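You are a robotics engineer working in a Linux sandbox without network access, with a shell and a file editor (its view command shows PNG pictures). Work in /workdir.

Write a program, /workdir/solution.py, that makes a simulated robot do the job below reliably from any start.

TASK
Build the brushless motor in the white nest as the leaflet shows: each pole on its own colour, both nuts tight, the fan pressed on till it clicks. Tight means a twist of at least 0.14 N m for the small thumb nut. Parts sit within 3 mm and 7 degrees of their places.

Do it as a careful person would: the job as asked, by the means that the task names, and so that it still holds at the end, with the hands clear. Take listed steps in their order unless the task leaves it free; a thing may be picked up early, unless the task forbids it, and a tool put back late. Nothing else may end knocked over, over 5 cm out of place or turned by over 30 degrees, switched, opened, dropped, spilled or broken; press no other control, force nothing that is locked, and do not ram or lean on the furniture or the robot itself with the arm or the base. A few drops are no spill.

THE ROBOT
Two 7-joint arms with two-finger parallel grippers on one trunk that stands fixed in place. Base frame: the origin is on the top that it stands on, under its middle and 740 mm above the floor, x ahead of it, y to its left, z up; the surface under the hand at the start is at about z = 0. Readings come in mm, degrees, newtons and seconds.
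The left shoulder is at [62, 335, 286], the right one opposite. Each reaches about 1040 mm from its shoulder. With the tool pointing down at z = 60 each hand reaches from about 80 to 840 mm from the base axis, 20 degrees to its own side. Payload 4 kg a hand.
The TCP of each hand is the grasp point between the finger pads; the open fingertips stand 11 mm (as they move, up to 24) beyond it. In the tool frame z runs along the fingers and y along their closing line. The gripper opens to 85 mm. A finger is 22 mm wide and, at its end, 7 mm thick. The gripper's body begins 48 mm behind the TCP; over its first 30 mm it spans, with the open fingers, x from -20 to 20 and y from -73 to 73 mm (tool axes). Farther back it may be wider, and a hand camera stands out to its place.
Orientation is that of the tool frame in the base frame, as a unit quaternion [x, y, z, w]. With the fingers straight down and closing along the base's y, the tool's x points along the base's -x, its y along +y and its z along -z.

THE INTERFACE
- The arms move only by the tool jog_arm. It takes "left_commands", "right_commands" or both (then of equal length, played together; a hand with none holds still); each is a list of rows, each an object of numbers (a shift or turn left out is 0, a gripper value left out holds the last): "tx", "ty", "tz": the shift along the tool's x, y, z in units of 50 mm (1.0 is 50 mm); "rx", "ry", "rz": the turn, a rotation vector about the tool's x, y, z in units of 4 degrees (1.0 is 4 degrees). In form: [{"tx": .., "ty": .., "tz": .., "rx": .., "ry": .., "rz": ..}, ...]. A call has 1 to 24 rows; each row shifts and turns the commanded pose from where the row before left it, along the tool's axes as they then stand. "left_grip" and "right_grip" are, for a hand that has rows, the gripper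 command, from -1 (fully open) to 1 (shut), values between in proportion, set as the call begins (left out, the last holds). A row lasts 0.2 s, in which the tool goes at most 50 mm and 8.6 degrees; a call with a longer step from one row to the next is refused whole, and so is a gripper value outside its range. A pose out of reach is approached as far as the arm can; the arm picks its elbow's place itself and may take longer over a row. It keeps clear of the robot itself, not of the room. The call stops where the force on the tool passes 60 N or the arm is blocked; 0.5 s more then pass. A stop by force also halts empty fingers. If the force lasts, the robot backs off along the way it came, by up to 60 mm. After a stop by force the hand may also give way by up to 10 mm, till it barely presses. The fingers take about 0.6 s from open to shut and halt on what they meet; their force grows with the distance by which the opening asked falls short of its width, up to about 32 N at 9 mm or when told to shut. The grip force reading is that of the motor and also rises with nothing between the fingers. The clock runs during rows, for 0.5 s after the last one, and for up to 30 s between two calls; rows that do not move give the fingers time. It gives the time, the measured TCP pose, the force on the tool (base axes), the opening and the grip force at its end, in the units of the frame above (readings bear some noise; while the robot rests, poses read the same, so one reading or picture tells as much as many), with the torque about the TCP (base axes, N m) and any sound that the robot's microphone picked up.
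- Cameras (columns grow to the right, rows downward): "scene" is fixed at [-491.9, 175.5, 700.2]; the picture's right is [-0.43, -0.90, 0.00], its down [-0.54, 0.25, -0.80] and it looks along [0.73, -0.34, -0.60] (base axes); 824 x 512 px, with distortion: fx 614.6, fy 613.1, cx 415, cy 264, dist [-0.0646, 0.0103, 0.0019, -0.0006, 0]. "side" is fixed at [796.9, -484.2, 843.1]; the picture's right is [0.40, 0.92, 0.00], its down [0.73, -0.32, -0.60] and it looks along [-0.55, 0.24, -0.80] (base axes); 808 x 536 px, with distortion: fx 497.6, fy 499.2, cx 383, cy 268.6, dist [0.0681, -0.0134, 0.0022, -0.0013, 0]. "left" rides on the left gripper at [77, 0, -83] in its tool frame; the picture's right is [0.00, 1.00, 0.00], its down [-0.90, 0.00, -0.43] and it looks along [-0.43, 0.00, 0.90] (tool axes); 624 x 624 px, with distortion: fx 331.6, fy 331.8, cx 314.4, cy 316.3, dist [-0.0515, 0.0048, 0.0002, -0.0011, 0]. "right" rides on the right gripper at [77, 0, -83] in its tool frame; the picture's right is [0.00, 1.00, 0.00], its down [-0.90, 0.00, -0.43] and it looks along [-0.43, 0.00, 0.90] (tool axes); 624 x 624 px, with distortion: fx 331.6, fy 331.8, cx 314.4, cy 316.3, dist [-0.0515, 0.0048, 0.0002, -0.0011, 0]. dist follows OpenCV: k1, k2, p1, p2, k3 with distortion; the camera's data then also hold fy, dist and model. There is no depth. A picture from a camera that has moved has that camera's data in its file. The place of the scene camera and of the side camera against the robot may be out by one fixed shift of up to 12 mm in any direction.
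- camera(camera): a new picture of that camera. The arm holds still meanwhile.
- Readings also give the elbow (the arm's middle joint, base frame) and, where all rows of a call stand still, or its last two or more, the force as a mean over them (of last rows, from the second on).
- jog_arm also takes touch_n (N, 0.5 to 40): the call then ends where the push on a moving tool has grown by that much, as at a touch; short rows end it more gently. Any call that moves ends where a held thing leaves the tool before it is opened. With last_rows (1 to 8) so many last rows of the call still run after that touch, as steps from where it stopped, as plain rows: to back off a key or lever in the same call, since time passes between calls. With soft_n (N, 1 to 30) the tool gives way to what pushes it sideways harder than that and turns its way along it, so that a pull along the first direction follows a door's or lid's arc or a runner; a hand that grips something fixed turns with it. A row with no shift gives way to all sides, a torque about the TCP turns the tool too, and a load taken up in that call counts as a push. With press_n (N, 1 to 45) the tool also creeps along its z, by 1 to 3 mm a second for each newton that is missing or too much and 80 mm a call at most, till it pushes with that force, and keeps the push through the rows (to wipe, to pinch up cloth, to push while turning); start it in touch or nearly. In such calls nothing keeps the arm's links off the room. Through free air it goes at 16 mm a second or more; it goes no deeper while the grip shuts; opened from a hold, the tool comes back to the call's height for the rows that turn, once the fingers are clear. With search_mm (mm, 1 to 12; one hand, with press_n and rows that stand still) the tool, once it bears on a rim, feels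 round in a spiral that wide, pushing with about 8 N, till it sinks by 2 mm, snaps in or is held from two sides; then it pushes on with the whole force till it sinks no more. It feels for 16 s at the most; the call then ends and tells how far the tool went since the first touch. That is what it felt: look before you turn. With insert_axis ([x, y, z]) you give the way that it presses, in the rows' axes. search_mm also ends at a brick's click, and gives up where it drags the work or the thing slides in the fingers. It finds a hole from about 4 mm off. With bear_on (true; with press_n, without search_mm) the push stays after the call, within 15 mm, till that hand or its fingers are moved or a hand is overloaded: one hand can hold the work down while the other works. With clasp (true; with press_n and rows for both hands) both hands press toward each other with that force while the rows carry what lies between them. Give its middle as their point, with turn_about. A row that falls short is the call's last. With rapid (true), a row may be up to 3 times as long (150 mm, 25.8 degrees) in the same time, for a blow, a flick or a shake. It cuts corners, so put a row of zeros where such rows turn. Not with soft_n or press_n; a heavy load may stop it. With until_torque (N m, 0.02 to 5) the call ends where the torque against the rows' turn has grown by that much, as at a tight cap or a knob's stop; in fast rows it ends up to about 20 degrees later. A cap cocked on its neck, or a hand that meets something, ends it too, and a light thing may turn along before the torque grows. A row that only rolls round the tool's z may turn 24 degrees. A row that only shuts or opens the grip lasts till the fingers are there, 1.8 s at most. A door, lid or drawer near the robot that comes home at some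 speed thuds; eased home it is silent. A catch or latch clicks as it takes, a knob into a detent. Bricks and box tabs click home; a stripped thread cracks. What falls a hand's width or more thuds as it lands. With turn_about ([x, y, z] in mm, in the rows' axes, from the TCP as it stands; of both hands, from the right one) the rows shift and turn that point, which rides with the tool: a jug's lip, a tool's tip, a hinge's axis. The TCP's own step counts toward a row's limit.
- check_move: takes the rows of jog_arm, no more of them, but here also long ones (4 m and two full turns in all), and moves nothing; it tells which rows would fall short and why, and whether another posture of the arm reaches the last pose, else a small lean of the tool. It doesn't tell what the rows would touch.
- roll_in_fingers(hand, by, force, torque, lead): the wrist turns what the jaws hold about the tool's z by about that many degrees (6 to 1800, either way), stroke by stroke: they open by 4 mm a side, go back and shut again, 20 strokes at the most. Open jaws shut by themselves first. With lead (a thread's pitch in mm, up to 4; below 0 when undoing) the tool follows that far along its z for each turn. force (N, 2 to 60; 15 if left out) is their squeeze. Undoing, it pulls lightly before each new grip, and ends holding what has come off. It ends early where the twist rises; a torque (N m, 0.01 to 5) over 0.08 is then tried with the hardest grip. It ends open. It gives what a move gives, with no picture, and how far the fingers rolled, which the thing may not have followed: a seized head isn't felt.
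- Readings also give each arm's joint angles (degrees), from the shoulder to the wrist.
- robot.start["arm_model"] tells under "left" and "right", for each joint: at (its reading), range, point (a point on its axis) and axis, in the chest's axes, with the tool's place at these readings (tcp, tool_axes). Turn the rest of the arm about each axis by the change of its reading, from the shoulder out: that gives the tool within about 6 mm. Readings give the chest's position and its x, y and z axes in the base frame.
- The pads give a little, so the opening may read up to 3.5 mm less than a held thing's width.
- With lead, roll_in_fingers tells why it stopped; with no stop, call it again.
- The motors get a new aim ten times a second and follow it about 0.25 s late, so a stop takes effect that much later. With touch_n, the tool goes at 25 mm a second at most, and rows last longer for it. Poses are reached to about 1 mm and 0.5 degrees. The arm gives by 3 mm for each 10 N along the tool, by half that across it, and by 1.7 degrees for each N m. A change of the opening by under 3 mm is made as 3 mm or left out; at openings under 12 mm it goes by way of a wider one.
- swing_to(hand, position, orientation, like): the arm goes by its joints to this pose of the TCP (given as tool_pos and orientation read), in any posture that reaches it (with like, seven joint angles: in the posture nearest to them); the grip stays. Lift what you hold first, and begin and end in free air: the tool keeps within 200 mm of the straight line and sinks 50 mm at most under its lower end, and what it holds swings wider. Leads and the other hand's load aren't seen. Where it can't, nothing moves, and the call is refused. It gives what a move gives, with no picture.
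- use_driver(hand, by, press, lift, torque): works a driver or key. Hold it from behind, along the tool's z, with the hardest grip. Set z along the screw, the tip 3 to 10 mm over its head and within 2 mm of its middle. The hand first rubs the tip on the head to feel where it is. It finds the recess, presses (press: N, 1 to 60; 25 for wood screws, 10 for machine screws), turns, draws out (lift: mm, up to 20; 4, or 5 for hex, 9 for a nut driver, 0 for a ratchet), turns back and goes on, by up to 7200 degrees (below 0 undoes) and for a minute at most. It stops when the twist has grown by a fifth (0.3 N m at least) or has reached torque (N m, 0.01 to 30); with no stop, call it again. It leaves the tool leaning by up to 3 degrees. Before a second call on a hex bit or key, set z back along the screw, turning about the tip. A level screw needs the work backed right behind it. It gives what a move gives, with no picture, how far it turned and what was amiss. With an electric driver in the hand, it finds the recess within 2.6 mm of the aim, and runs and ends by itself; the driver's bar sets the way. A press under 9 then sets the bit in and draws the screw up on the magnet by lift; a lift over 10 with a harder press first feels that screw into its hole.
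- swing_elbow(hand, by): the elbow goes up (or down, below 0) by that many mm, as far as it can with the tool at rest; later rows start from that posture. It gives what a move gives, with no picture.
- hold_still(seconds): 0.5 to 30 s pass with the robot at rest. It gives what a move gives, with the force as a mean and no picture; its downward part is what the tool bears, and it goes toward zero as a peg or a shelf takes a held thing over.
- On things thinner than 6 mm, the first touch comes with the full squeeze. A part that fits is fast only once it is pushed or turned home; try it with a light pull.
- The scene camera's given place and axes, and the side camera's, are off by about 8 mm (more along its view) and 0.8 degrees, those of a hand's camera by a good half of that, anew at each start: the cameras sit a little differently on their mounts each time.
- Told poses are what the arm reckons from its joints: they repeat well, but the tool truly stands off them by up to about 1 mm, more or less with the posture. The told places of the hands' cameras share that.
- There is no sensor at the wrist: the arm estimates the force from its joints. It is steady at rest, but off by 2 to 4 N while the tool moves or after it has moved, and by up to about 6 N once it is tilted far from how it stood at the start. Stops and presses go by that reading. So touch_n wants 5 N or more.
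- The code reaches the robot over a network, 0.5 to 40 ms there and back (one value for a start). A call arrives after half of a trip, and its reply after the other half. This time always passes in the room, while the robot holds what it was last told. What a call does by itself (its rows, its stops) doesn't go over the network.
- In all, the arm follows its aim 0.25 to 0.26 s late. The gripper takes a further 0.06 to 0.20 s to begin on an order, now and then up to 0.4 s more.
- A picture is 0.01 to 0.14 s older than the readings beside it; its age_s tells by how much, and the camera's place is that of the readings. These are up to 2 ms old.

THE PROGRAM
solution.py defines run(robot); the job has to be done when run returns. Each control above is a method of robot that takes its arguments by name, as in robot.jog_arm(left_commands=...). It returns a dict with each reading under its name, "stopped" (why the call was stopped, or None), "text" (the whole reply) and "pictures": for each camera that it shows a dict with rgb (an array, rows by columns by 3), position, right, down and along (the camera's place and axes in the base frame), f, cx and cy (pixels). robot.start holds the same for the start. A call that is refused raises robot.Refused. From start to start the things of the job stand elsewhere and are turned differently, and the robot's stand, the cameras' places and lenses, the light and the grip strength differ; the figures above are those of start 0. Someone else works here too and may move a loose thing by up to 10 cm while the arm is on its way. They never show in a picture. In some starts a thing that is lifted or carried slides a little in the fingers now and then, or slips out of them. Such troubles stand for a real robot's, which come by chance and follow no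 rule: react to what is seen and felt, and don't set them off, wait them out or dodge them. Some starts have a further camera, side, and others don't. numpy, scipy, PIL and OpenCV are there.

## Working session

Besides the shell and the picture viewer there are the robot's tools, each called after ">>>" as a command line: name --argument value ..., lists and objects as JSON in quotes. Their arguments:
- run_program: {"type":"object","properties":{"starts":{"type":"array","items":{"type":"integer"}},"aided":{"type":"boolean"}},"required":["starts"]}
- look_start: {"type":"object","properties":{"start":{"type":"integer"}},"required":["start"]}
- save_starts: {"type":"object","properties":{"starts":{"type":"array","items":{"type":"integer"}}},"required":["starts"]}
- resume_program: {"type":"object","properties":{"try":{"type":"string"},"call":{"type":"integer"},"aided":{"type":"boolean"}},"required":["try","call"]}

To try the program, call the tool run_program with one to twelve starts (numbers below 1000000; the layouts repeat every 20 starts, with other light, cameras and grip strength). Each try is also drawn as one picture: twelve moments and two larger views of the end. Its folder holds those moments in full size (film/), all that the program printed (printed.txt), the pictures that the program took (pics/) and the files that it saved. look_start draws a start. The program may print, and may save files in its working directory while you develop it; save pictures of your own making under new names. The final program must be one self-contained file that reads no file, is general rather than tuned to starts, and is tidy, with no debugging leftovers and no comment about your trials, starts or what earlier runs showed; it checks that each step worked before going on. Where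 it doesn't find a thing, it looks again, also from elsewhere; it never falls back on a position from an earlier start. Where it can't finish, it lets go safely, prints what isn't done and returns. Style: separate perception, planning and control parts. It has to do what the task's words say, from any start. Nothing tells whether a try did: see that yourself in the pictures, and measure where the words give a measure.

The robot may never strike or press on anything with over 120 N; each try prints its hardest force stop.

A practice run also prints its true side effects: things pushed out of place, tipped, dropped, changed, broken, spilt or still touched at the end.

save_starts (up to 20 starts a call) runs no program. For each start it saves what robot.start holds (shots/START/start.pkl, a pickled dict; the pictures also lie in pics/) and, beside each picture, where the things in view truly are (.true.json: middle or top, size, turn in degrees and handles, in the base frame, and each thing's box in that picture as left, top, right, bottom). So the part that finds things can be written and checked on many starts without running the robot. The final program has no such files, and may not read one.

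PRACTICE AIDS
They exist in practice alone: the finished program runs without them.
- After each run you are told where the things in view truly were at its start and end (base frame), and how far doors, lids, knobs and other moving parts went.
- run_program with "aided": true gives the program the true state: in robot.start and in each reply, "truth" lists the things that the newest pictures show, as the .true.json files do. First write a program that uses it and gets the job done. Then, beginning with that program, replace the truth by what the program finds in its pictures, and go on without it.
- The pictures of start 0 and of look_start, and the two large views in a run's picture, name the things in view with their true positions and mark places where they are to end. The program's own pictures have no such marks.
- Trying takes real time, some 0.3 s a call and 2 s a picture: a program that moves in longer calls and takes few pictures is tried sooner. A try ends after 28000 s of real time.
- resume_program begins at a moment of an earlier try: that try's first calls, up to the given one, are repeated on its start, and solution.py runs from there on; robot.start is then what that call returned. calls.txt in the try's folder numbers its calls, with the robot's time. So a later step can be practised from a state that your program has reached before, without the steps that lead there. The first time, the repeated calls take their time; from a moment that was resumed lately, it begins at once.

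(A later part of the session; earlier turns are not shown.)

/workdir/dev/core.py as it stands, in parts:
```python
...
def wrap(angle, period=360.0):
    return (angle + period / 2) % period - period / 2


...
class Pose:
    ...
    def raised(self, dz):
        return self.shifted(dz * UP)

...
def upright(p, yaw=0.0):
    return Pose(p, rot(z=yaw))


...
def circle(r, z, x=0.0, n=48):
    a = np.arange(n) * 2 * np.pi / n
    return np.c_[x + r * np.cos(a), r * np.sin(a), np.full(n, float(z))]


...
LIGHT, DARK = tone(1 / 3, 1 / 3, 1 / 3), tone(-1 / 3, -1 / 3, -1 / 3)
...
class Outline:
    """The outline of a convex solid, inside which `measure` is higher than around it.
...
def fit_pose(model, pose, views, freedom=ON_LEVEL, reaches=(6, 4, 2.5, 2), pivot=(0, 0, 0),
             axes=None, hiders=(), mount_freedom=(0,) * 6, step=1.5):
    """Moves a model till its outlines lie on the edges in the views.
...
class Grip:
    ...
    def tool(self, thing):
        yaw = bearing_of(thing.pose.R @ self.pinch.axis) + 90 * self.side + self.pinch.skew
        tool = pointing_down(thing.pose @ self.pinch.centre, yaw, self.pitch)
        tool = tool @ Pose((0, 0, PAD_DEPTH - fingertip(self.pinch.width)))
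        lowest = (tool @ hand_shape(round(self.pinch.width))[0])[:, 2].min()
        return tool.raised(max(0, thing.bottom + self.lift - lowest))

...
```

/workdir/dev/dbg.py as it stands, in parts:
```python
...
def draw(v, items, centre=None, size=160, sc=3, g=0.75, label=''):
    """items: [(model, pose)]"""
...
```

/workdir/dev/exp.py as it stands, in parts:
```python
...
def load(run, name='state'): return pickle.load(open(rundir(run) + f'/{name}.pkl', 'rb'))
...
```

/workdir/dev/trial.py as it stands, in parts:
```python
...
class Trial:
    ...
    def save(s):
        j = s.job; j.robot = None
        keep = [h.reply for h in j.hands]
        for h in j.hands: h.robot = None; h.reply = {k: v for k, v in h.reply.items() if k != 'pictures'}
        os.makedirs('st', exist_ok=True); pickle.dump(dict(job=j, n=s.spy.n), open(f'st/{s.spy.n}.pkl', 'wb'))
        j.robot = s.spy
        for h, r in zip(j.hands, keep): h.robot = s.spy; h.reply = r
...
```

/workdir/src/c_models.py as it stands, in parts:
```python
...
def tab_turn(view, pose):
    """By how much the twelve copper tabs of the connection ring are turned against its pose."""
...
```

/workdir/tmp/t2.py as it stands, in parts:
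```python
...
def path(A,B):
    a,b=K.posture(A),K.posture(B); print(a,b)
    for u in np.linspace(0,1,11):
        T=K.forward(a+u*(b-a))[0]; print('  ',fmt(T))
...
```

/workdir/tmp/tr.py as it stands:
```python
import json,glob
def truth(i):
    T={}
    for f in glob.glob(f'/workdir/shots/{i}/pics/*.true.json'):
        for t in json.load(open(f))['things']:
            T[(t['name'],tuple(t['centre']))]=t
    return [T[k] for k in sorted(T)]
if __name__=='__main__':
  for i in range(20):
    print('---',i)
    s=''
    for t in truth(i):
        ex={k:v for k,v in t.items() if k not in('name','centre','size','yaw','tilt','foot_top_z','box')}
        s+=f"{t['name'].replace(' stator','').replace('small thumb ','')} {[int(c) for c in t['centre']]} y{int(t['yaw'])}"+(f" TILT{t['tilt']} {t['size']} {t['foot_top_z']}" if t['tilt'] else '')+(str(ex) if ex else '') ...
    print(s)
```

```bash
cd /workdir; cat src/b_vision.py; cat dev/dbg.py
```

```text
# ======================================================================================
# Perception: cameras and the fitting of outlines
# ======================================================================================

CAMERA_PLACE = vec(77, 0, -83)
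GREEN, BLACK, GREY, RED, COPPER, YELLOW, BLUE = (1 << bit for bit in range(7))


def fingertip(opening):
    """How far the fingertips stand beyond the TCP at this opening."""
    return float(np.interp(opening, (0, 12, 21, 32, 43, 54, 64, 75, 85),
                           (23.8, 24.1, 24.0, 23.2, 22.0, 20.2, 17.9, 14.6, 10.8)))


def finger_solids(opening):
    """Convex pieces that cover the gripper as its own camera sees it, in the tool frame."""
    tip, half = fingertip(opening), opening / 2
    solids = [box(-22, 22, -45, 45, -100, -46)]
    for side in (np.diag([1.0, 1, 1]), np.diag([1.0, -1, 1])):
        pad = np.r_[box(-11, 11, half, half + 7, tip - 39, tip - 3.5), box(-7, 7, half, half + 7, tip, tip)]
        bone = box(-8, 8, half + 6, half + 14, tip - 39, tip - 6)
        links = np.r_[box(-16, 16, half + 4, half + 33, tip - 58, tip - 39), box(-20, 20, 5, 76, -75, -60)]
        solids += [pad @ side, bone @ side, links @ side]
    return solids


class Mount:
    """How a hand camera sits on its tool: as told, and as it truly does."""

    def __init__(self, told):
        self.told = told
        self.true = told


class View:
    """A picture from a hand camera, with the tool pose and the opening it was taken at."""

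    def __init__(self, picture, mount, tool, opening):
        self.rgb = np.asarray(picture["rgb"])
        self.mount, self.tool, self.opening = mount, tool, opening
        self.lens = np.array([[picture["f"], 0, picture["cx"]],
                              [0, picture.get("fy", picture["f"]), picture["cy"]], [0, 0, 1]], float)
        self.dist = np.array(picture.get("dist", np.zeros(5)), float)
        self._clear = None

    @property
    def camera(self):
        return self.tool @ self.mount.true

    def project(self, points):
        """Pixels of points; what lies behind or far beside the camera lands outside the picture."""
        c = self.camera.inv @ points
        depth = np.maximum(c[..., 2], np.hypot(c[..., 0], c[..., 1]) / 3 + 1e-6)
        x, y = c[..., 0] / depth, c[..., 1] / depth
        k1, k2, p1, p2, k3 = self.dist
        r2 = np.minimum(x * x + y * y, 2.5)
        gain = 1 + r2 * (k1 + r2 * (k2 + r2 * k3))
        x, y = (x * gain + 2 * p1 * x * y + p2 * (r2 + 2 * x * x),
                y * gain + p1 * (r2 + 2 * y * y) + 2 * p2 * x * y)
        return np.stack([self.lens[0, 0] * x + self.lens[0, 2], self.lens[1, 1] * y + self.lens[1, 2]], -1)

    def covered_by(self, solids, margin):
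        """The mask of the pixels within `margin` of the given convex solids."""
        mask = np.zeros(self.rgb.shape[:2], np.uint8)
        for solid in solids:
            hull = cv2.convexHull(np.round(16 * self.project(solid)).astype(np.int32))
            cv2.fillConvexPoly(mask, hull, 1, shift=4)
        return cv2.dilate(mask, disc(margin)) > 0

    @property
    def clear(self):
        """The mask of the pixels that the gripper does not hide."""
        if self._clear is None or self._clear[0] is not self.mount.true:
            margin = 14 if self.mount.true is self.mount.told else 3
            mask = ~self.covered_by([self.tool @ s for s in finger_solids(self.opening)], margin)
            mask[:3], mask[-3:], mask[:, :3], mask[:, -3:] = False, False, False, False
            self._clear = (self.mount.true, mask)
        return self._clear[1]

    def shows(self, points):
        return bool(np.all(mask_at(self.clear, self.project(points))))

    def paints(self):
        """The class of each pixel's colour."""
        hue, vividness, value = cv2.split(cv2.cvtColor(self.rgb.astype(np.float32) / 255, cv2.COLOR_RGB2HSV))
        return np.select([value < 0.21, vividness < 0.27, hue < 13, hue < 36, hue < 90, hue < 187, hue < 290],
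                         [BLACK, GREY, RED, COPPER, YELLOW, GREEN, BLUE], RED).astype(np.uint8)

    def colours(self, pixels, method=cv2.INTER_LINEAR):
        """The colours at a two-dimensional array of pixels."""
        pixels = pixels.astype(np.float32)
        return cv2.remap(self.rgb.astype(np.float32), pixels[..., 0], pixels[..., 1], method)


def camera_pose(picture):
    return Pose(picture["position"], squared_up(np.c_[picture["right"], picture["down"], picture["along"]]))


def disc(radius):
    return cv2.getStructuringElement(cv2.MORPH_ELLIPSE, (2 * radius + 1, 2 * radius + 1))


def mask_at(mask, pixels):
    col = np.clip(np.round(pixels[..., 0]).astype(int), 0, mask.shape[1] - 1)
    row = np.clip(np.round(pixels[..., 1]).astype(int), 0, mask.shape[0] - 1)
    return mask[row, col]


def tone(*weights):
    """A measure of colour that is a weighted sum of red, green and blue."""
    return lambda rgb: rgb @ np.array(weights, np.float32)


LIGHT, DARK = tone(1 / 3, 1 / 3, 1 / 3), tone(-1 / 3, -1 / 3, -1 / 3)
PALE, NOT_GREEN, WARM = tone(0.7, -0.2, 0.3), tone(0.7, -1.2, 0.5), tone(0.8, -0.8, 0)
HUES = {"red": tone(0.7, -0.5, -0.2), "yellow": tone(0.5, 0.2, -0.7), "blue": tone(-0.3, -0.5, 0.8)}


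def brassy(rgb):
    return 200 * (rgb[..., 0] - rgb[..., 2]) / (np.abs(rgb[..., 0] + rgb[..., 2]) + 20)


def vivid(rgb):
    return rgb.max(-1) - rgb.min(-1)


def dull(rgb):
    return -vivid(rgb)


class Outline:
    """The outline of a convex solid, inside which `measure` is higher than around it.

    `where` picks the stretches to use, from their points and the eye in the part's frame;
    `behind` lists solids of the same part that may hide them.
    """

    def __init__(self, solid, measure, where=None, behind=()):
        self.solid, self.measure, self.where, self.behind = solid, measure, where, list(behind)

    def samples(self, view, pose, step):
        """Points along the outline in the part's frame, and its outward normals in the picture."""
        pixels = view.project(pose @ self.solid)
        first = cv2.convexHull(pixels.astype(np.float32), returnPoints=False)[:, 0]
        second = np.roll(first, -1)
        sides = pixels[second] - pixels[first]
        lengths = np.maximum(norm(sides), 1e-6)
        ends = np.r_[0, np.cumsum(lengths)]
        along = np.arange(step / 2, ends[-1], step)
        k = np.searchsorted(ends, along, "right") - 1
        share = ((along - ends[k]) / lengths[k])[:, None]
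        eye = pose.inv @ view.camera.p
        a, b = self.solid[first[k]], self.solid[second[k]]
        near, far = norm(a - eye)[:, None], norm(b - eye)[:, None]
        points = a + (b - a) * share * near / (share * near + (1 - share) * far)
        normals = np.c_[sides[k, 1], -sides[k, 0]] / lengths[k, None]
        if np.sum((pixels[first[k]] - pixels.mean(0)) * normals) < 0:
            normals = -normals
        keep = np.ones(len(points), bool) if self.where is None else self.where(points, eye)
        if self.behind and keep.any():
            hidden = view.covered_by([pose @ s for s in self.behind], 1)
            keep &= ~mask_at(hidden, view.project(pose @ points))
        return points[keep], normals[keep]


def find_edges(view, pixels, normals, reach, measure):
    """How far along each normal the measure drops most steeply, and whether it clearly does."""
    steps = np.arange(-reach - 1.5, reach + 1.51, 0.5)
    profile = measure(view.colours(pixels[:, None] + steps[None, :, None] * normals[:, None], cv2.INTER_CUBIC))
    drop = profile[:, :-4] + profile[:, 1:-3] - profile[:, 3:-1] - profile[:, 4:]
    steps = steps[2:-2]
    rows = np.arange(len(drop))
    k = np.argmax(drop[:, 1:-1] * np.exp(-0.5 * (steps[1:-1] / reach) ** 2), 1) + 1
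    for _ in range(2):
        k = np.clip(k + (drop[rows, k + 1] > drop[rows, k]) - (drop[rows, k - 1] > drop[rows, k]), 1, len(steps) - 2)
    before, peak, after = drop[rows, k - 1], drop[rows, k], drop[rows, k + 1]
    offsets = steps[k] + 0.25 * (before - after) / np.minimum(before - 2 * peak + after, -1e-3)
    return offsets, (peak > 14) & (peak >= before) & (peak >= after)


def match_outlines(model, pose, view, reach, hiders, step):
    """Model points with their normals, the edges found for them, and how many were sought."""
    usable = view.clear & ~view.covered_by(hiders, 2) if len(hiders) else view.clear
    found, sought = [(np.zeros((0, 3)), np.zeros((0, 2)), np.zeros((0, 2)))], 0
    for outline in model:
        points, normals = outline.samples(view, pose, step)
        pixels = view.project(pose @ points)
        keep = mask_at(usable, pixels)
        if keep.any():
            points, normals, pixels = points[keep], normals[keep], pixels[keep]
            offsets, good = find_edges(view, pixels, normals, reach, outline.measure)
            found.append((points[good], normals[good], (pixels + offsets[:, None] * normals)[good]))
            sought += len(points)
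    return *(np.concatenate(column) for column in zip(*found)), sought


class Fit:
    """A fitted pose, the share of the model's outlines seen there, and their length in pixels."""

    def __init__(self, pose, score, length):
        self.pose, self.score, self.length = pose, score, length


ON_LEVEL = (10, 10, 0, 0, 0, 20)
FREE = (10, 10, 10, 20, 20, 20)


def fit_pose(model, pose, views, freedom=ON_LEVEL, reaches=(6, 4, 2.5, 2), pivot=(0, 0, 0),
             axes=None, hiders=(), mount_freedom=(0,) * 6, step=1.5):
    """Moves a model till its outlines lie on the edges in the views.

    `freedom` tells how far the pose may be off along and about `axes` (the base's if left
    out), turning about `pivot` in the part's frame; `mount_freedom` does so for the camera.
    """
    axes = np.eye(3) if axes is None else axes
    spread = vec(*freedom, *mount_freedom)
    free = spread > 0
    prior = np.diag(1 / spread[free] ** 2)
    moved, score, length = np.zeros(12), 0.0, 0.0
    for reach in reaches:
        centre = pose @ pivot
        slopes, errors, sought = [], [], 0
        for view in views:
            points, normals, edges, count = match_outlines(model, pose, view, reach, hiders, step)
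            points = pose @ points
            pixels = view.project(points)
            g = np.stack([np.sum((view.project(points + 0.01 * e) - pixels) * normals, 1) / 0.01
                          for e in np.eye(3)], 1)
            slopes.append(np.c_[g @ axes, np.radians(np.cross(points - centre, g)) @ axes, -g @ view.tool.R,
                                -np.radians(np.cross(points - view.camera.p, g)) @ view.tool.R])
            errors.append(np.sum((pixels - edges) * normals, 1))
            sought += count
        slope, error = np.concatenate(slopes)[:, free], np.concatenate(errors)
        if len(error) < 8:
            return Fit(pose, 0.0, sought * step)
        change = np.zeros(free.sum())
        for scale in np.maximum(reach * vec(1, 0.6, 0.4, 0.3, 0.2, 0.2), 0.5):
            weight = (1 + ((error + slope @ change) / scale) ** 2) ** -1.5
            change = -np.linalg.solve(slope.T @ (weight[:, None] * slope) + prior,
                                      slope.T @ (weight * error) + prior @ moved[free])
        score, length = float(np.sum(np.abs(error + slope @ change) < 0.9) / sought), sought * step
        delta = np.zeros(12)
        delta[free] = change
        moved += delta
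        pose = pose.turned(rot(*(axes @ delta[3:6])), centre).shifted(axes @ delta[:3])
        if free[6:].any():
            mount = views[0].mount
            mount.true = Pose(mount.true.p + delta[6:9], rot(*delta[9:]) @ mount.true.R)
    return Fit(pose, score, length)


from core import *
import pickle, glob, os
np.set_printoptions(precision=2, suppress=True, linewidth=200)
def log(*a):
    with open('log.txt', 'a') as f: print(*a, file=f)
def fmt(P): return f"{P.p} yaw {wrap(P.yaw):.1f} tilt {min(P.tilt,180-P.tilt):.2f}"
def draw(v, items, centre=None, size=160, sc=3, g=0.75, label=''):
    """items: [(model, pose)]"""
    c = items[0][1] @ [0, 0, 10] if centre is None else np.array(centre, float)
    u = np.round(v.project(c) - size // 2).astype(int)
    im = cv2.warpAffine(v.rgb, np.array([[sc, 0, -sc * u[0]], [0, sc, -sc * u[1]]], float), (int(size * sc),) * 2, flags=cv2.INTER_CUBIC)
    im = (255 * (im / 255.) ** g).astype(np.uint8)
    for model, pose in items:
        for o in model:
            P, n = o.samples(v, pose, 2.0); px = v.project(pose @ P); ok = mask_at(v.clear, px)
            for p in (px[ok] - u) * sc: cv2.circle(im, tuple(np.round(p * 16).astype(int)), 12, (255, 0, 255), -1, cv2.LINE_AA, 4)
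    im = np.ascontiguousarray(im[::-1, ::-1])
    cv2.putText(im, label, (3, 14), 0, 0.5, (255, 255, 0), 1)
    return im
def tile(ims, cols):
    h = max(i.shape[0] for i in ims); w = max(i.shape[1] for i in ims)
    ims = [cv2.copyMakeBorder(i, 0, h - i.shape[0], 0, w - i.shape[1], 0) for i in ims]
    while len(ims) % cols: ims.append(np.zeros_like(ims[0]))
    return np.vstack([np.hstack(ims[i:i + cols]) for i in range(0, len(ims), cols)])
def save(ims, cols, name='/workdir/tmp/a.png'): cv2.imwrite(name, tile(list(ims), min(cols, len(ims)))[..., ::-1])
def rundir(run): return sorted(glob.glob(f'/workdir/runs/{run}*'))[0]
class Counter:
    """wraps the robot: counts calls"""
    def __init__(s, robot, n=0): s.r, s.n, s.start, s.Refused, s.truth = robot, n, robot.start, robot.Refused, robot.start.get('truth')
    def __getattr__(s, name):
        f = getattr(s.r, name)
        def call(**k):
            s.n += 1
            r = f(**k)
            if r.get('truth'): s.truth = r['truth']
            return r
        return call
    def tr(s, name): return [(t['centre'], t['yaw'], t['tilt']) for t in s.truth if name in t['name']]
def residuals(model, items, reach=2.5):
    """items: [(view, pose, hiders)] -> per outline: n, share found, median offset mm, share within .9px"""
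    out = []
    for k, o in enumerate(model):
        offs, n, near = [], 0, 0
        for v, pose, *hid in items:
            P, N, E, c = match_outlines([o], pose, v, reach, hid[0] if hid else (), 1.5); n += c
            if len(P):
                W = pose @ P; e = np.sum((E - v.project(W)) * N, 1); near += np.sum(abs(e) < .9)
                offs += list(e * ((v.camera.inv @ W)[:, 2] / v.lens[0, 0]))
        if n: out.append(f'{k}: n{n} f{len(offs)/n:.2f} ok{near/n:.2f} {np.median(offs) if offs else 0:+.2f}')
    return ' | '.join(out)
```

```bash
cd /workdir; grep -n "" runs/030_start81/log.txt | sed -n '/connection ring\|bearing/,$p' | cut -c1-220 | head -120; ls runs/030_start81 | head -20
```

```text
104:--- 391 t655 connection ring r [325. 248.   6.] pitch 0 w48/64 c12
105:    395 look connection ring: [ 1.4 -0.2 -0.2] 2deg s0.98 l382 truth-est [-0.1 -0.1  0.3] dyaw 3 tilt 0
106:    401 width 47.7
107:    402 measure_load connection ring: [ 0.2 -0.2  0.1] -0.3deg s0.95 l376
108:    405 measure_load connection ring: [-0. -0.  0.] 0.0deg s0.80 l376
109:    405 nest_in nest: [-0.1  0.  -0. ] -0.0deg s0.95 l92
110:    409 feel hit [0.1 0.2 0.2] F[ 0. -1.  0.]
111:    413 check_seat connection ring: [-0.3  0.1 -0.2] 0.2deg s0.73 l273
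112:    seat truth-est [0.  0.7 0.3] dyaw 0 tilt 0
113:--- 413 t685 housing r [178. 244.  25.] pitch 0 w56/72 c4
114:    416 look housing: [-0.6 -0.1 -0.2] 2deg s0.96 l394 truth-est [ 0.4 -0.7 -0.6] dyaw 0 tilt 0
115:    422 width 56.0
116:    423 measure_load housing: [-0.  -0.1 -0.1] 0.1deg s0.96 l399
117:    427 measure_load housing: [ 0.1  0.  -0.1] 0.0deg s0.95 l399
118:    427 nest_in nest: [ 0.4 -0.  -0. ] -0.0deg s0.98 l81
119:    431 feel hit [-0.2 -0.3  0.4] F[ 1. -1.  1.]
120:    435 check_seat housing: [-0.2  0.1  0.2] 0.2deg s0.94 l330
121:    seat truth-est [0.1 0.2 0. ] dyaw 0 tilt 0
122:--- 435 t712 bearing r [456. -55.   3.] pitch 0 w22/38 c3
123:    439 look bearing: [ 0.1 -0.2 -0.1] 1deg s1.00 l171 truth-est [-0.  -0.1  0.7] dyaw 0 tilt 0
124:    445 width 21.7
125:    446 measure_load bearing: [ 0.  -0.2 -0. ] -0.1deg s1.00 l194
126:    450 measure_load bearing: [ 0.1 -0.  -0.1] -0.0deg s1.00 l194
127:    450 nest_in nest: [ 0.2 -0.1 -0.1] -0.1deg s0.98 l92
128:    454 feel hit [-0.3  0.3 25.7] F[ 0. -1.  0.]
129:    470 pushed [ 0.1 -0.1 10.6] F[-0.  0. 23.]
130:    478 feel hit [300.  -49.9 139. ] F[-1. -1. -1.]
131:    491 pushed [ 0.4  0.4 -0.2] F[-4. -6. 50.]
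132:    493 check_seat bearing: [-1.3  0.2 -0.1] 0.0deg s0.91 l87
133:    seat truth-est [0.2 1.  0.1] dyaw 0 tilt 0
134:--- 493 t763 rear flange r [ 463. -313.    4.] pitch 0 w56/72 c6
135:    497 look rear flange: [0.2 0.8 1. ] 0deg s1.00 l537 truth-est [-0.2 -0.3 -0. ] dyaw -0 tilt 0
136:    503 width 56.0
137:    504 measure_load rear flange: [-0.1 -0.1  0.2] 0.0deg s1.00 l544
138:    508 measure_load rear flange: [-0.  -0.   0.1] -0.0deg s0.81 l546
139:    508 nest_in nest: [-0.2 -0.2 -0. ] -0.1deg s0.97 l92
140:    512 feel hit [ 0.1 -0.2 -0.5] F[ 1. -1.  1.]
141:    516 check_seat rear flange: [-0.6  0.1 -0.3] 0.2deg s0.78 l478
142:    seat truth-est [ 0.2 -0.4 -0.5] dyaw 0 tilt 0
143:--- 516 t790 thumb nut l [ 135. -109.    7.] pitch 0 w20/36 c9
144:    524 look thumb nut: [-0.2  0.5  0. ] 1deg s0.56 l150 truth-est [ 0.6 -0.7  0.4] dyaw 0 tilt 0
145:    530 width 19.9
146:    531 measure_load thumb nut: [-0.1  0.1  0. ] -0.0deg s0.49 l141
147:    534 measure_load thumb nut: [ 0.   0.  -0.8] -0.0deg s0.59 l141
148:    534 nest_in nest: [ 0.4 -0.  -0.1] 0.1deg s0.94 l81
149:    538 feel hit [-0.2  0.1  2.9] F[0. 3. 1.]
150:    539 roll z 127.1 
151:    540 roll z 126.5 
152:  ! 541 roll_ l {'by': 1800, 'lead': 0.8, 'torque': 0.2} at [298.5 -85.4 126.4] F [ 0.2  1.1 -0.5] w 29.6 t 1006.4 the twist at the wrist rose to the torque asked for 
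153:    541 roll z 126.4 the twist at the wrist rose to the torque asked for
154:    543 check_seat thumb nut: [-1.8 -0.1 -0. ] 0.0deg s0.43 l126
155:    seat truth-est [ 0.7 -0.9 -0.7] dyaw 0 tilt 0
156:--- 543 t1007 thumb nut l [ 291. -447.    7.] -> stop [  70. -180.    0.] tilt 0 pitch 20 w20/36 c27
157:    546 look thumb nut: [-0.3  0.3  0.1] 4deg s0.96 l156 truth-est [ 0.9 -0.5  0.2] dyaw 0 tilt 0
158:    552 width 19.2
159:    553 measure_load thumb nut: [ 0.3  0.  -0. ] -0.0deg s0.69 l141
160:    557 measure_load thumb nut: [-0.  -0.   0.1] -0.0deg s0.45 l141
161:    561 feel hit [  71.8 -174.6   27.1] F[-0.  0.  2.]
162:--- 564 t1044 thumb nut l [  70. -180.    7.] pitch 0 w20/36 c7
163:    567 look thumb nut: [-0.3 -0.   0. ] 3deg s0.68 l150 truth-est [ 0.3 -1.   0.2] dyaw 0 tilt 0
164:    573 width 19.9
165:    574 measure_load thumb nut: [ 0.5 -0.   0. ] 0.0deg s0.67 l142
166:    577 measure_load thumb nut: [-0.   0.  -1.8] 0.0deg s0.30 l140
167:    577 nest_in nest: [ 0.3 -0.4 -0.1] -0.3deg s0.94 l93
168:    581 feel hit [-0.   0.3  4.1] F[0. 0. 2.]
169:    582 roll z 129.4 
170:    583 roll z 129.5 
171:  ! 584 roll_ l {'by': 1800, 'lead': 0.8, 'torque': 0.2} at [299.3 -14.3 129.5] F [-1.3  3.2  0.1] w 30.4 t 1241.3 the twist at the wrist rose to the torque asked for 
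172:    584 roll z 129.5 the twist at the wrist rose to the torque asked for
173:    586 check_seat thumb nut: [-0.6 -0.5  0. ] -0.0deg s0.58 l128
174:    seat truth-est [ 0.4 -0.2 -0.7] dyaw 0 tilt 0
175:--- 586 t1242 fan l [220.  39.   8.] pitch 0 w44/60 c3
176:    590 look fan: [-0.6 -0.1  0. ] 2deg s1.00 l111 truth-est [ 0.9 -0.6  0.4] dyaw 0 tilt 0
177:    596 width 43.5
178:    597 measure_load fan: [-0.3  0.1  0. ] 0.1deg s0.96 l136
179:    601 measure_load fan: [-0.  -0.   0.1] 0.0deg s0.64 l136
180:    601 nest_in nest: [ 0.3  0.1 -0. ] 0.3deg s0.98 l82
181:    605 feel hit [-0.2 -0.3  1.3] F[-1. -2.  2.]
182:    613 feel hit [299.  -49.1 143.6] F[-0.  2.  2.]
183:  ! 617 jog_a l  at [299.5 -50.  142.1] F [-2.2  5.8 24.9] w 0.0 t 1281.9  snap
184:    621 pushed [ 0.6 -0.7 -0.9] F[-4. 10. 45.]
185:    623 check_seat fan: [-1.1 -0.9 -0. ] 0.2deg s0.80 l129
186:    seat truth-est [ 1.  -1.7  0.5] dyaw 0 tilt 0
187:PRINT 626 The motor is built.
188:END 626 t1296 real 1811
calls.txt
film
film.png
log.txt
moves.txt
pics
printed.txt
shots.pkl
solution.py
st
```

```bash
cd /workdir; grep -n "roll" runs/030_start81/moves.txt runs/030_start84/moves.txt | cut -c1-260 | head -30; cat tmp/v17.py
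```

```text
runs/030_start81/moves.txt:420:539 roll_ l {'by': 1800, 'lead': 0.8, 'torque': 0.2} at [299.2 -86.4 127.1] F [-0.3  0.2  2. ] w 30.4 t 889.4  
runs/030_start81/moves.txt:421:540 roll_ l {'by': 1800, 'lead': 0.8, 'torque': 0.2} at [299.2 -86.1 126.5] F [ 0.2  0.5 -1.6] w 29.6 t 959.4  
runs/030_start81/moves.txt:422:541 roll_ l {'by': 1800, 'lead': 0.8, 'torque': 0.2} at [298.5 -85.4 126.4] F [ 0.2  1.1 -0.5] w 29.6 t 1006.4 the twist at the wrist rose to the torque asked for 
runs/030_start81/moves.txt:456:582 roll_ l {'by': 1800, 'lead': 0.8, 'torque': 0.2} at [300.1 -13.8 129.4] F [1.3 0.5 1.5] w 30.8 t 1122.0  
runs/030_start81/moves.txt:457:583 roll_ l {'by': 1800, 'lead': 0.8, 'torque': 0.2} at [299.3 -13.7 129.5] F [ 0.   0.7 -0.4] w 30.8 t 1192.0  
runs/030_start81/moves.txt:458:584 roll_ l {'by': 1800, 'lead': 0.8, 'torque': 0.2} at [299.3 -14.3 129.5] F [-1.3  3.2  0.1] w 30.4 t 1241.3 the twist at the wrist rose to the torque asked for 
runs/030_start84/moves.txt:359:441 roll_ l {'by': 1800, 'lead': 0.8, 'torque': 0.2} at [298.2  11.8 131.9] F [ 1.8 -0.9  0.8] w 30.7 t 720.7  
runs/030_start84/moves.txt:360:442 roll_ l {'by': 1800, 'lead': 0.8, 'torque': 0.2} at [297.9  12.3 135. ] F [ 0.1 -0.1  0.7] w 0.0 t 789.5 the grip shut on nothing 
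runs/030_start84/moves.txt:361:443 roll_ l {'by': 1800, 'lead': 0.8, 'torque': 0.2} at [297.9  12.3 135. ] F [ 0.2 -0.2  0.5] w 0.0 t 791.6 the jaws are shut, and hold nothing 
runs/030_start84/moves.txt:362:444 roll_ l {'by': 1800, 'lead': 0.8, 'torque': 0.2} at [297.9  12.3 135. ] F [ 0.1 -0.1  0.5] w 0.0 t 793.6 the jaws are shut, and hold nothing 
runs/030_start84/moves.txt:363:445 roll_ l {'by': 1800, 'lead': 0.8, 'torque': 0.2} at [297.9  12.3 135. ] F [ 0.3 -0.1  0.6] w 0.0 t 795.6 the jaws are shut, and hold nothing 
runs/030_start84/moves.txt:364:446 roll_ l {'by': 1800, 'lead': 0.8, 'torque': 0.2} at [297.9  12.3 135. ] F [ 0.1 -0.2  0.4] w 0.0 t 797.6 the jaws are shut, and hold nothing 
runs/030_start84/moves.txt:403:504 roll_ r {'by': 1800, 'lead': 0.8, 'torque': 0.2} at [299.1  85.7 127.5] F [1.2 0.1 0. ] w 30.7 t 964.1  
runs/030_start84/moves.txt:404:505 roll_ r {'by': 1800, 'lead': 0.8, 'torque': 0.2} at [300.1  85.1 125.6] F [ 1.4 -0.6  0.9] w 30.4 t 1034.9  
runs/030_start84/moves.txt:405:506 roll_ r {'by': 1800, 'lead': 0.8, 'torque': 0.2} at [300.8  85.7 126.1] F [ 2.4 -1.3 -0.4] w 29.7 t 1072.6 the twist at the wrist rose to the torque asked for 
import sys; sys.path.insert(0,'/workdir/dev')
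from trial import *
for run in sys.argv[1:]:
    d=pickle.load(open(f'/workdir/runs/{run}/shots.pkl','rb')); S={v.n:v for v in d['shots']}
    F=[f for f in d['fits'] if f['who']=='check_seat']
    for i,f in enumerate(F):
        v=S[f['n']]; k=ALL[f['name']]; A=upright((0,0,0),v.tool.yaw).R
        def T(pose,v=v):
            g=fit_pose(k.top,pose,[v],(2,2,0.3,0,0,3)); return f"{((g.pose.p-pose.p)@A).round(1)[:2]} s{g.score:.2f} l{g.length:.0f}"
        print(f['name'][:12].ljust(12),T(f['start']),'| 5 low:',T(f['start'].raised(-5)),'| absent:',T(f['start'],S[F[i-1]['n']]) if i else '')
```

```bash
cd /workdir; awk '$1>=451 && $1<=492' runs/030_start81/moves.txt | cut -c1-120; grep -A14 -- "--- .*bearing" runs/030_start84/log.txt | cut -c1-150
```

```text
451 jog_a r  at [300.3 -49.9 145.4] F [ 0.5 -0.7  1.3] w 21.7 t 730.9  
452 jog_a r  at [300.  -50.2 143.3] F [ 1.5 -0.2  0.5] w 21.7 t 731.6  
453 jog_a r  at [300.2 -50.4 141.9] F [ 1.6 -1.   0.8] w 21.7 t 732.3  
454 jog_a r {'touch_n': 6.0} at [300.3 -49.6 137.4] F [ 0.2 -1.   0.4] w 21.7 t 734.0 stopped in row 6 (right hand): the
455 jog_a r  at [299.9 -49.7 137.4] F [ 0.9 -0.7  6.3] w 21.7 t 734.7  
456 jog_a r  at [300.3 -49.1 135.4] F [ 0.2 -0.6 11.8] w 21.7 t 735.4  
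457 jog_a r  at [300.8 -48.5 135.4] F [ 0.3 -2.  17.4] w 21.7 t 736.1  
458 jog_a r  at [300.6 -49.1 134.1] F [-0.7  0.1 19.8] w 21.7 t 736.8  
459 jog_a r  at [300.3 -49.2 133.2] F [ 0.5 -0.1 20.5] w 21.7 t 737.5  
460 jog_a r  at [300.4 -49.  132.5] F [-0.1 -0.6 20.5] w 21.7 t 738.2  
461 jog_a r  at [300.  -49.3 132.1] F [-0.4 -0.4 20.7] w 21.7 t 738.9  
462 jog_a r  at [300.3 -49.6 129.9] F [ 0.   0.  17.8] w 21.3 t 739.6  
463 jog_a r  at [300.4 -49.7 129.4] F [-0.2  0.1 19.9] w 21.3 t 740.3  
464 jog_a r  at [299.9 -49.3 128.5] F [ 0.3 -1.2 21.4] w 21.3 t 741.0  
465 jog_a r  at [300.2 -49.3 127.8] F [-0.5 -0.7 21.1] w 21.3 t 741.7  
466 jog_a r  at [300.2 -49.4 126.7] F [-0.1  0.  21.7] w 21.3 t 742.4  
467 jog_a r  at [299.9 -49.7 126. ] F [-0.2 -0.2 21.9] w 21.3 t 743.1  
468 jog_a r  at [300.1 -49.7 124.3] F [-0.1 -0.3 22.6] w 21.3 t 743.8  
469 jog_a r  at [300.1 -49.7 123.8] F [-0.1 -0.2 22.6] w 21.3 t 744.5  
470 jog_a r  at [300.1 -50.  122.3] F [-0.3  0.2 22.9] w 21.3 t 745.2  
471 jog_a r  at [300.2 -49.9 122.2] F [-1.2 -0.6 22.4] w 21.3 t 745.9  
472 jog_a r {'right_grip': 0.36} at [300.  -49.9 122.1] F [ 0.8 -0.7  0.2] w 27.2 t 747.3  
473 jog_a r  at [299.  -52.1 139.9] F [-0.2 -0.1 -1.7] w 27.2 t 748.2  
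474 jog_a r {'right_grip': 0.76} at [298.9 -52.1 139.5] F [-0.7 -1.  -1.3] w 10.1 t 749.3  
475 jog_a r  at [300.3 -50.7 139.4] F [-1.1 -1.7 -1.3] w 10.1 t 750.0  
476 jog_a r  at [299.6 -49.6 139.5] F [ 0.1 -1.8  1.3] w 10.1 t 750.7  
477 jog_a r  at [300.4 -49.5 139.1] F [-0.6 -2.2  5.5] w 10.1 t 751.4  
478 jog_a r {'touch_n': 6.0} at [300.  -49.9 139. ] F [-0.8 -1.2 -0.6] w 10.1 t 752.8 stopped in row 4 (right hand): the
479 jog_a r  at [300.2 -49.7 138.9] F [-0.9 -1.6  5.7] w 10.1 t 753.5  
480 jog_a r  at [300.5 -49.3 138.9] F [-1.5 -2.7 14.3] w 10.1 t 754.1  
481 jog_a r  at [301.  -49.  138.7] F [-1.9 -2.4 20.7] w 10.1 t 754.9  
482 jog_a r  at [300.5 -49.3 135.1] F [-0.4 -0.9 23.5] w 10.1 t 755.5  
483 jog_a r  at [299.9 -49.8 132. ] F [-0.2 -2.  22.4] w 10.1 t 756.2  
484 jog_a r  at [299.7 -50.1 128.2] F [ 0.7 -1.6 22.2] w 10.1 t 757.0  
485 jog_a r  at [299.7 -49.9 124.8] F [-0.2 -2.3 23.4] w 10.1 t 757.7  
486 jog_a r  at [299.9 -50.1 121.3] F [-1.4 -1.4 23.1] w 10.1 t 758.4  
487 jog_a r  at [299.9 -49.9 117.8] F [-0.4 -1.7 23. ] w 10.1 t 759.1  
488 jog_a r  at [299.9 -49.9 117.4] F [-1.4 -2.6 29.3] w 10.1 t 759.8  
489 jog_a r  at [300.1 -49.8 117.4] F [-2.6 -4.6 38.5] w 10.4 t 760.5  
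490 jog_a r  at [300.2 -49.6 117.3] F [-3.7 -5.4 45.1] w 10.4 t 761.2  
491 jog_a r  at [300.2 -49.6 117.3] F [-3.7 -5.6 49.7] w 10.4 t 761.9  
492 jog_a r  at [298.  -51.7 129.8] F [ 1.1 -0.4 -1.7] w 10.1 t 763.0  
--- 337 t541 bearing l [471.  25.   4.] pitch 0 w22/38 c3
    341 look bearing: [ 0.5  0.9 -0.1] 0deg s0.98 l177 truth-est [0.2 2.6 0.5] dyaw 0 tilt 0
    347 width 21.4
    348 measure_load bearing: [-0.1 -0.4 -0. ] 0.0deg s0.98 l196
    352 measure_load bearing: [ 0.1  0.  -0.2] 0.0deg s0.95 l195
    352 nest_in nest: [ 0.4  0.3 -0.1] 0.4deg s0.98 l93
    356 feel hit [-0.5 -0.4 26.4] F[ 0. -0.  2.]
    377 pushed [0.  0.1 7.1] F[ 1. -1. 22.]
    385 feel hit [299.5  48.1 140.2] F[ 0. -0.  1.]
    399 pushed [ 0.3 -0.4 -1.5] F[-5.  4. 50.]
    401 check_seat bearing: [-1.7 -0.6 -0. ] 0.0deg s0.49 l106
    seat truth-est [1.  1.4 0.1] dyaw 0 tilt 0
--- 401 t596 rear flange l [ 269. -312.    5.] pitch 0 w56/72 c8
    404 look rear flange: [-1.9 -1.2  0. ] 0deg s0.97 l546 truth-est [0.7 0.9 0.1] dyaw 0 tilt 0
    410 width 56.1
```

```bash
cd /workdir; cat > tmp/w1.py <<'E'
import sys; sys.path.insert(0,'/workdir/dev')
from trial import *
for run in sys.argv[1:]:
    d=pickle.load(open(f'/workdir/runs/{run}/shots.pkl','rb')); S={v.n:v for v in d['shots']}
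    ims=[]
    for f in d['fits']:
        if f['name']=='connection ring':
            v=S[f['n']]; t=[t for t in v.truth if 'ring' in t['name'] and 'bearing' not in t['name']][0]
            if f['pose'].tilt>10: continue
            tt=tab_turn(v,f['pose'])
            print(f['n'],f['who'],'pose yaw',round(wrap(f['pose'].yaw,30),1),'tab',round(tt,1),'=> ',round(wrap(f['pose'].yaw+tt,30),1),'truth',round(wrap(t['yaw'],30),1))
            ims.append(draw(v,[([],f['pose'])],size=180,sc=2,label=str(f['n'])))
    save(ims,5)
E
python3 tmp/w1.py 030_start81 030_start84; cat dev/off.py
```

```text
395 fit_thing pose yaw -1.3 tab 3.1 =>  1.8 truth 2.0
402 measure_load pose yaw 1.6 tab -0.1 =>  1.6 truth 2.0
405 measure_load pose yaw -0.2 tab 0.0 =>  -0.1 truth 0.0
413 check_seat pose yaw -0.1 tab 0.2 =>  0.1 truth 0.0
290 fit_thing pose yaw -2.3 tab 9.7 =>  7.4 truth 7.0
293 fit_thing pose yaw 8.4 tab -1.0 =>  7.4 truth 7.0
300 measure_load pose yaw 7.2 tab 0.4 =>  7.6 truth 7.0
304 measure_load pose yaw 0.1 tab -4.4 =>  -4.3 truth -4.0
312 check_seat pose yaw -0.1 tab -4.7 =>  -4.7 truth -5.0
import sys; sys.path.insert(0,'/workdir/dev'); sys.path.insert(0,'/workdir/tmp')
from dbg import *
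from tr import truth
from t5 import kind_of, truth_scene
def load_raw(n, calibrated=True):
    d = pickle.load(open(glob.glob(f'/workdir/runs/02[89]_start{n}')[0] + '/raw.pkl', 'rb'))
    M = {}
    for s, (p, R, p2, R2) in d['mounts'].items():
        M[s] = Mount(Pose(p, R))
        if calibrated: M[s].true = Pose(p2, R2)
    V = []
    for r in d['raw']:
        pic = dict(rgb=r['rgb'], f=r['lens'][0,0], fy=r['lens'][1,1], cx=r['lens'][0,2], cy=r['lens'][1,2], dist=r['dist'], position=[0,0,0], right=[1,0,0], down=[0,1,0], along=[0,0,1])
        v = View(pic, M[r['side']], Pose(r['p'], r['R']), r['opening']); v.tag = r['tag']; v.side = r['side']; V.append(v)
    arms = [Kinematics(d['start'], k) for k in ('left', 'right')]
    return V, truth_scene(truth(n % 20), arms), d, arms
```

```bash
cd /workdir; cat > tmp/w2.py <<'E'
import sys; sys.path.insert(0,'/workdir/dev')
from trial import *
ims=[]
for run in sys.argv[1:]:
    d=pickle.load(open(f'/workdir/runs/{run}/shots.pkl','rb')); S={v.n:v for v in d['shots']}
    F=[f for f in d['fits'] if f['who']=='check_seat']
    for i,f in enumerate(F):
        if f['name']=='rotor':
            for g in (F[i-1],f):
                v=S[g['n']]
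                ims.append(draw(v,[([],f['start'])],centre=f['start']@[0,0,75],size=200,sc=2,label=str(g['n'])))
save(ims,4)
E
python3 tmp/w2.py 030_start81 030_start84
```

```text
(no output)
```

View /workdir/tmp/a.png

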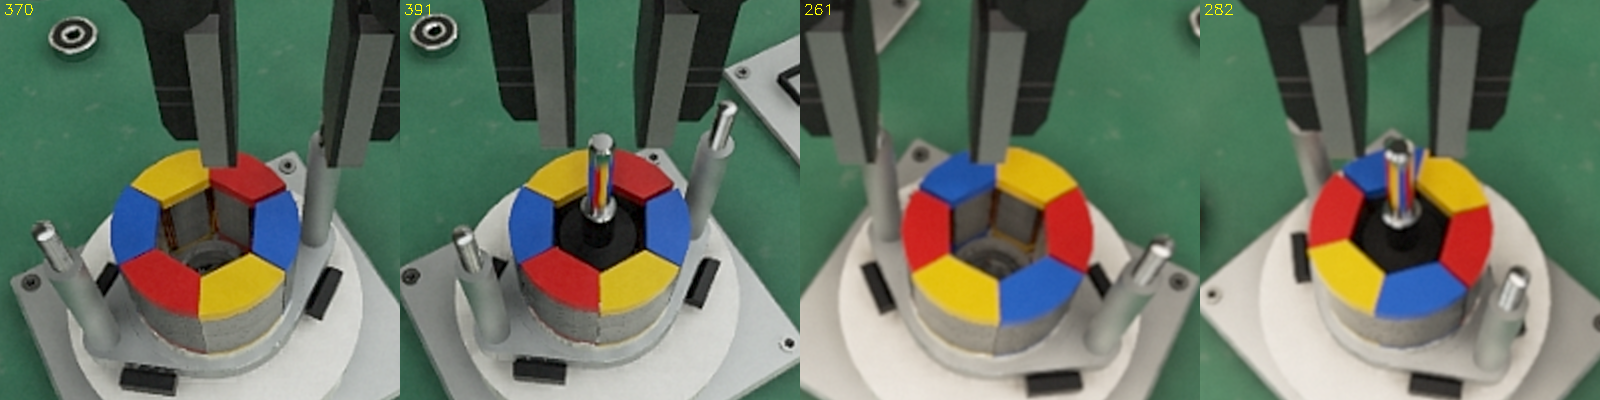

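```bash
cd /workdir; cat > tmp/w3.py <<'E'
import sys; sys.path.insert(0,'/workdir/dev')
from trial import *
for run in sys.argv[1:]:
    d=pickle.load(open(f'/workdir/runs/{run}/shots.pkl','rb')); S={v.n:v for v in d['shots']}
    F=[f for f in d['fits'] if f['who']=='check_seat']
    for i,f in enumerate(F):
        if f['name']=='rotor':
          for r in (3.6,4.0,4.4):
            top=[Outline(circle(r,72.5),LIGHT,near_side)]
            v=S[f['n']]; A=upright((0,0,0),v.tool.yaw).R
            def T(pose,v=v):
                g=fit_pose(top,pose,[v],(2,2,0.3,0,0,3)); return f"{((g.pose.p-pose.p)@A).round(1)[:2]} s{g.score:.2f} l{g.length:.0f}"
            print(r,T(f['start']),'| 5 low:',T(f['start'].raised(-5)),'| absent:',T(f['start'],S[F[i-1]['n']]))
E
python3 tmp/w3.py 030_start81 030_start84
```

```text
3.6 [-1.9 -0.2] s0.86 l21 | 5 low: [ 0.8 -0.3] s0.92 l20 | absent: [0. 0.] s0.00 l21
4.0 [-1.4  0.1] s0.87 l22 | 5 low: [ 1.2 -0.1] s0.93 l22 | absent: [0. 0.] s0.00 l24
4.4 [-1.   0.2] s0.94 l26 | 5 low: [ 1.6 -0. ] s1.00 l24 | absent: [-3.  2.] s0.00 l26
3.6 [-2.8  0.6] s0.86 l21 | 5 low: [-0.4  0.7] s0.92 l20 | absent: [0. 0.] s0.00 l21
4.0 [-2.5  0.3] s0.80 l22 | 5 low: [0.  0.5] s0.87 l22 | absent: [0. 0.] s0.00 l24
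4.4 [-2.1  0.1] s0.88 l26 | 5 low: [0.4 0.3] s0.88 l24 | absent: [0. 0.] s0.00 l26
```

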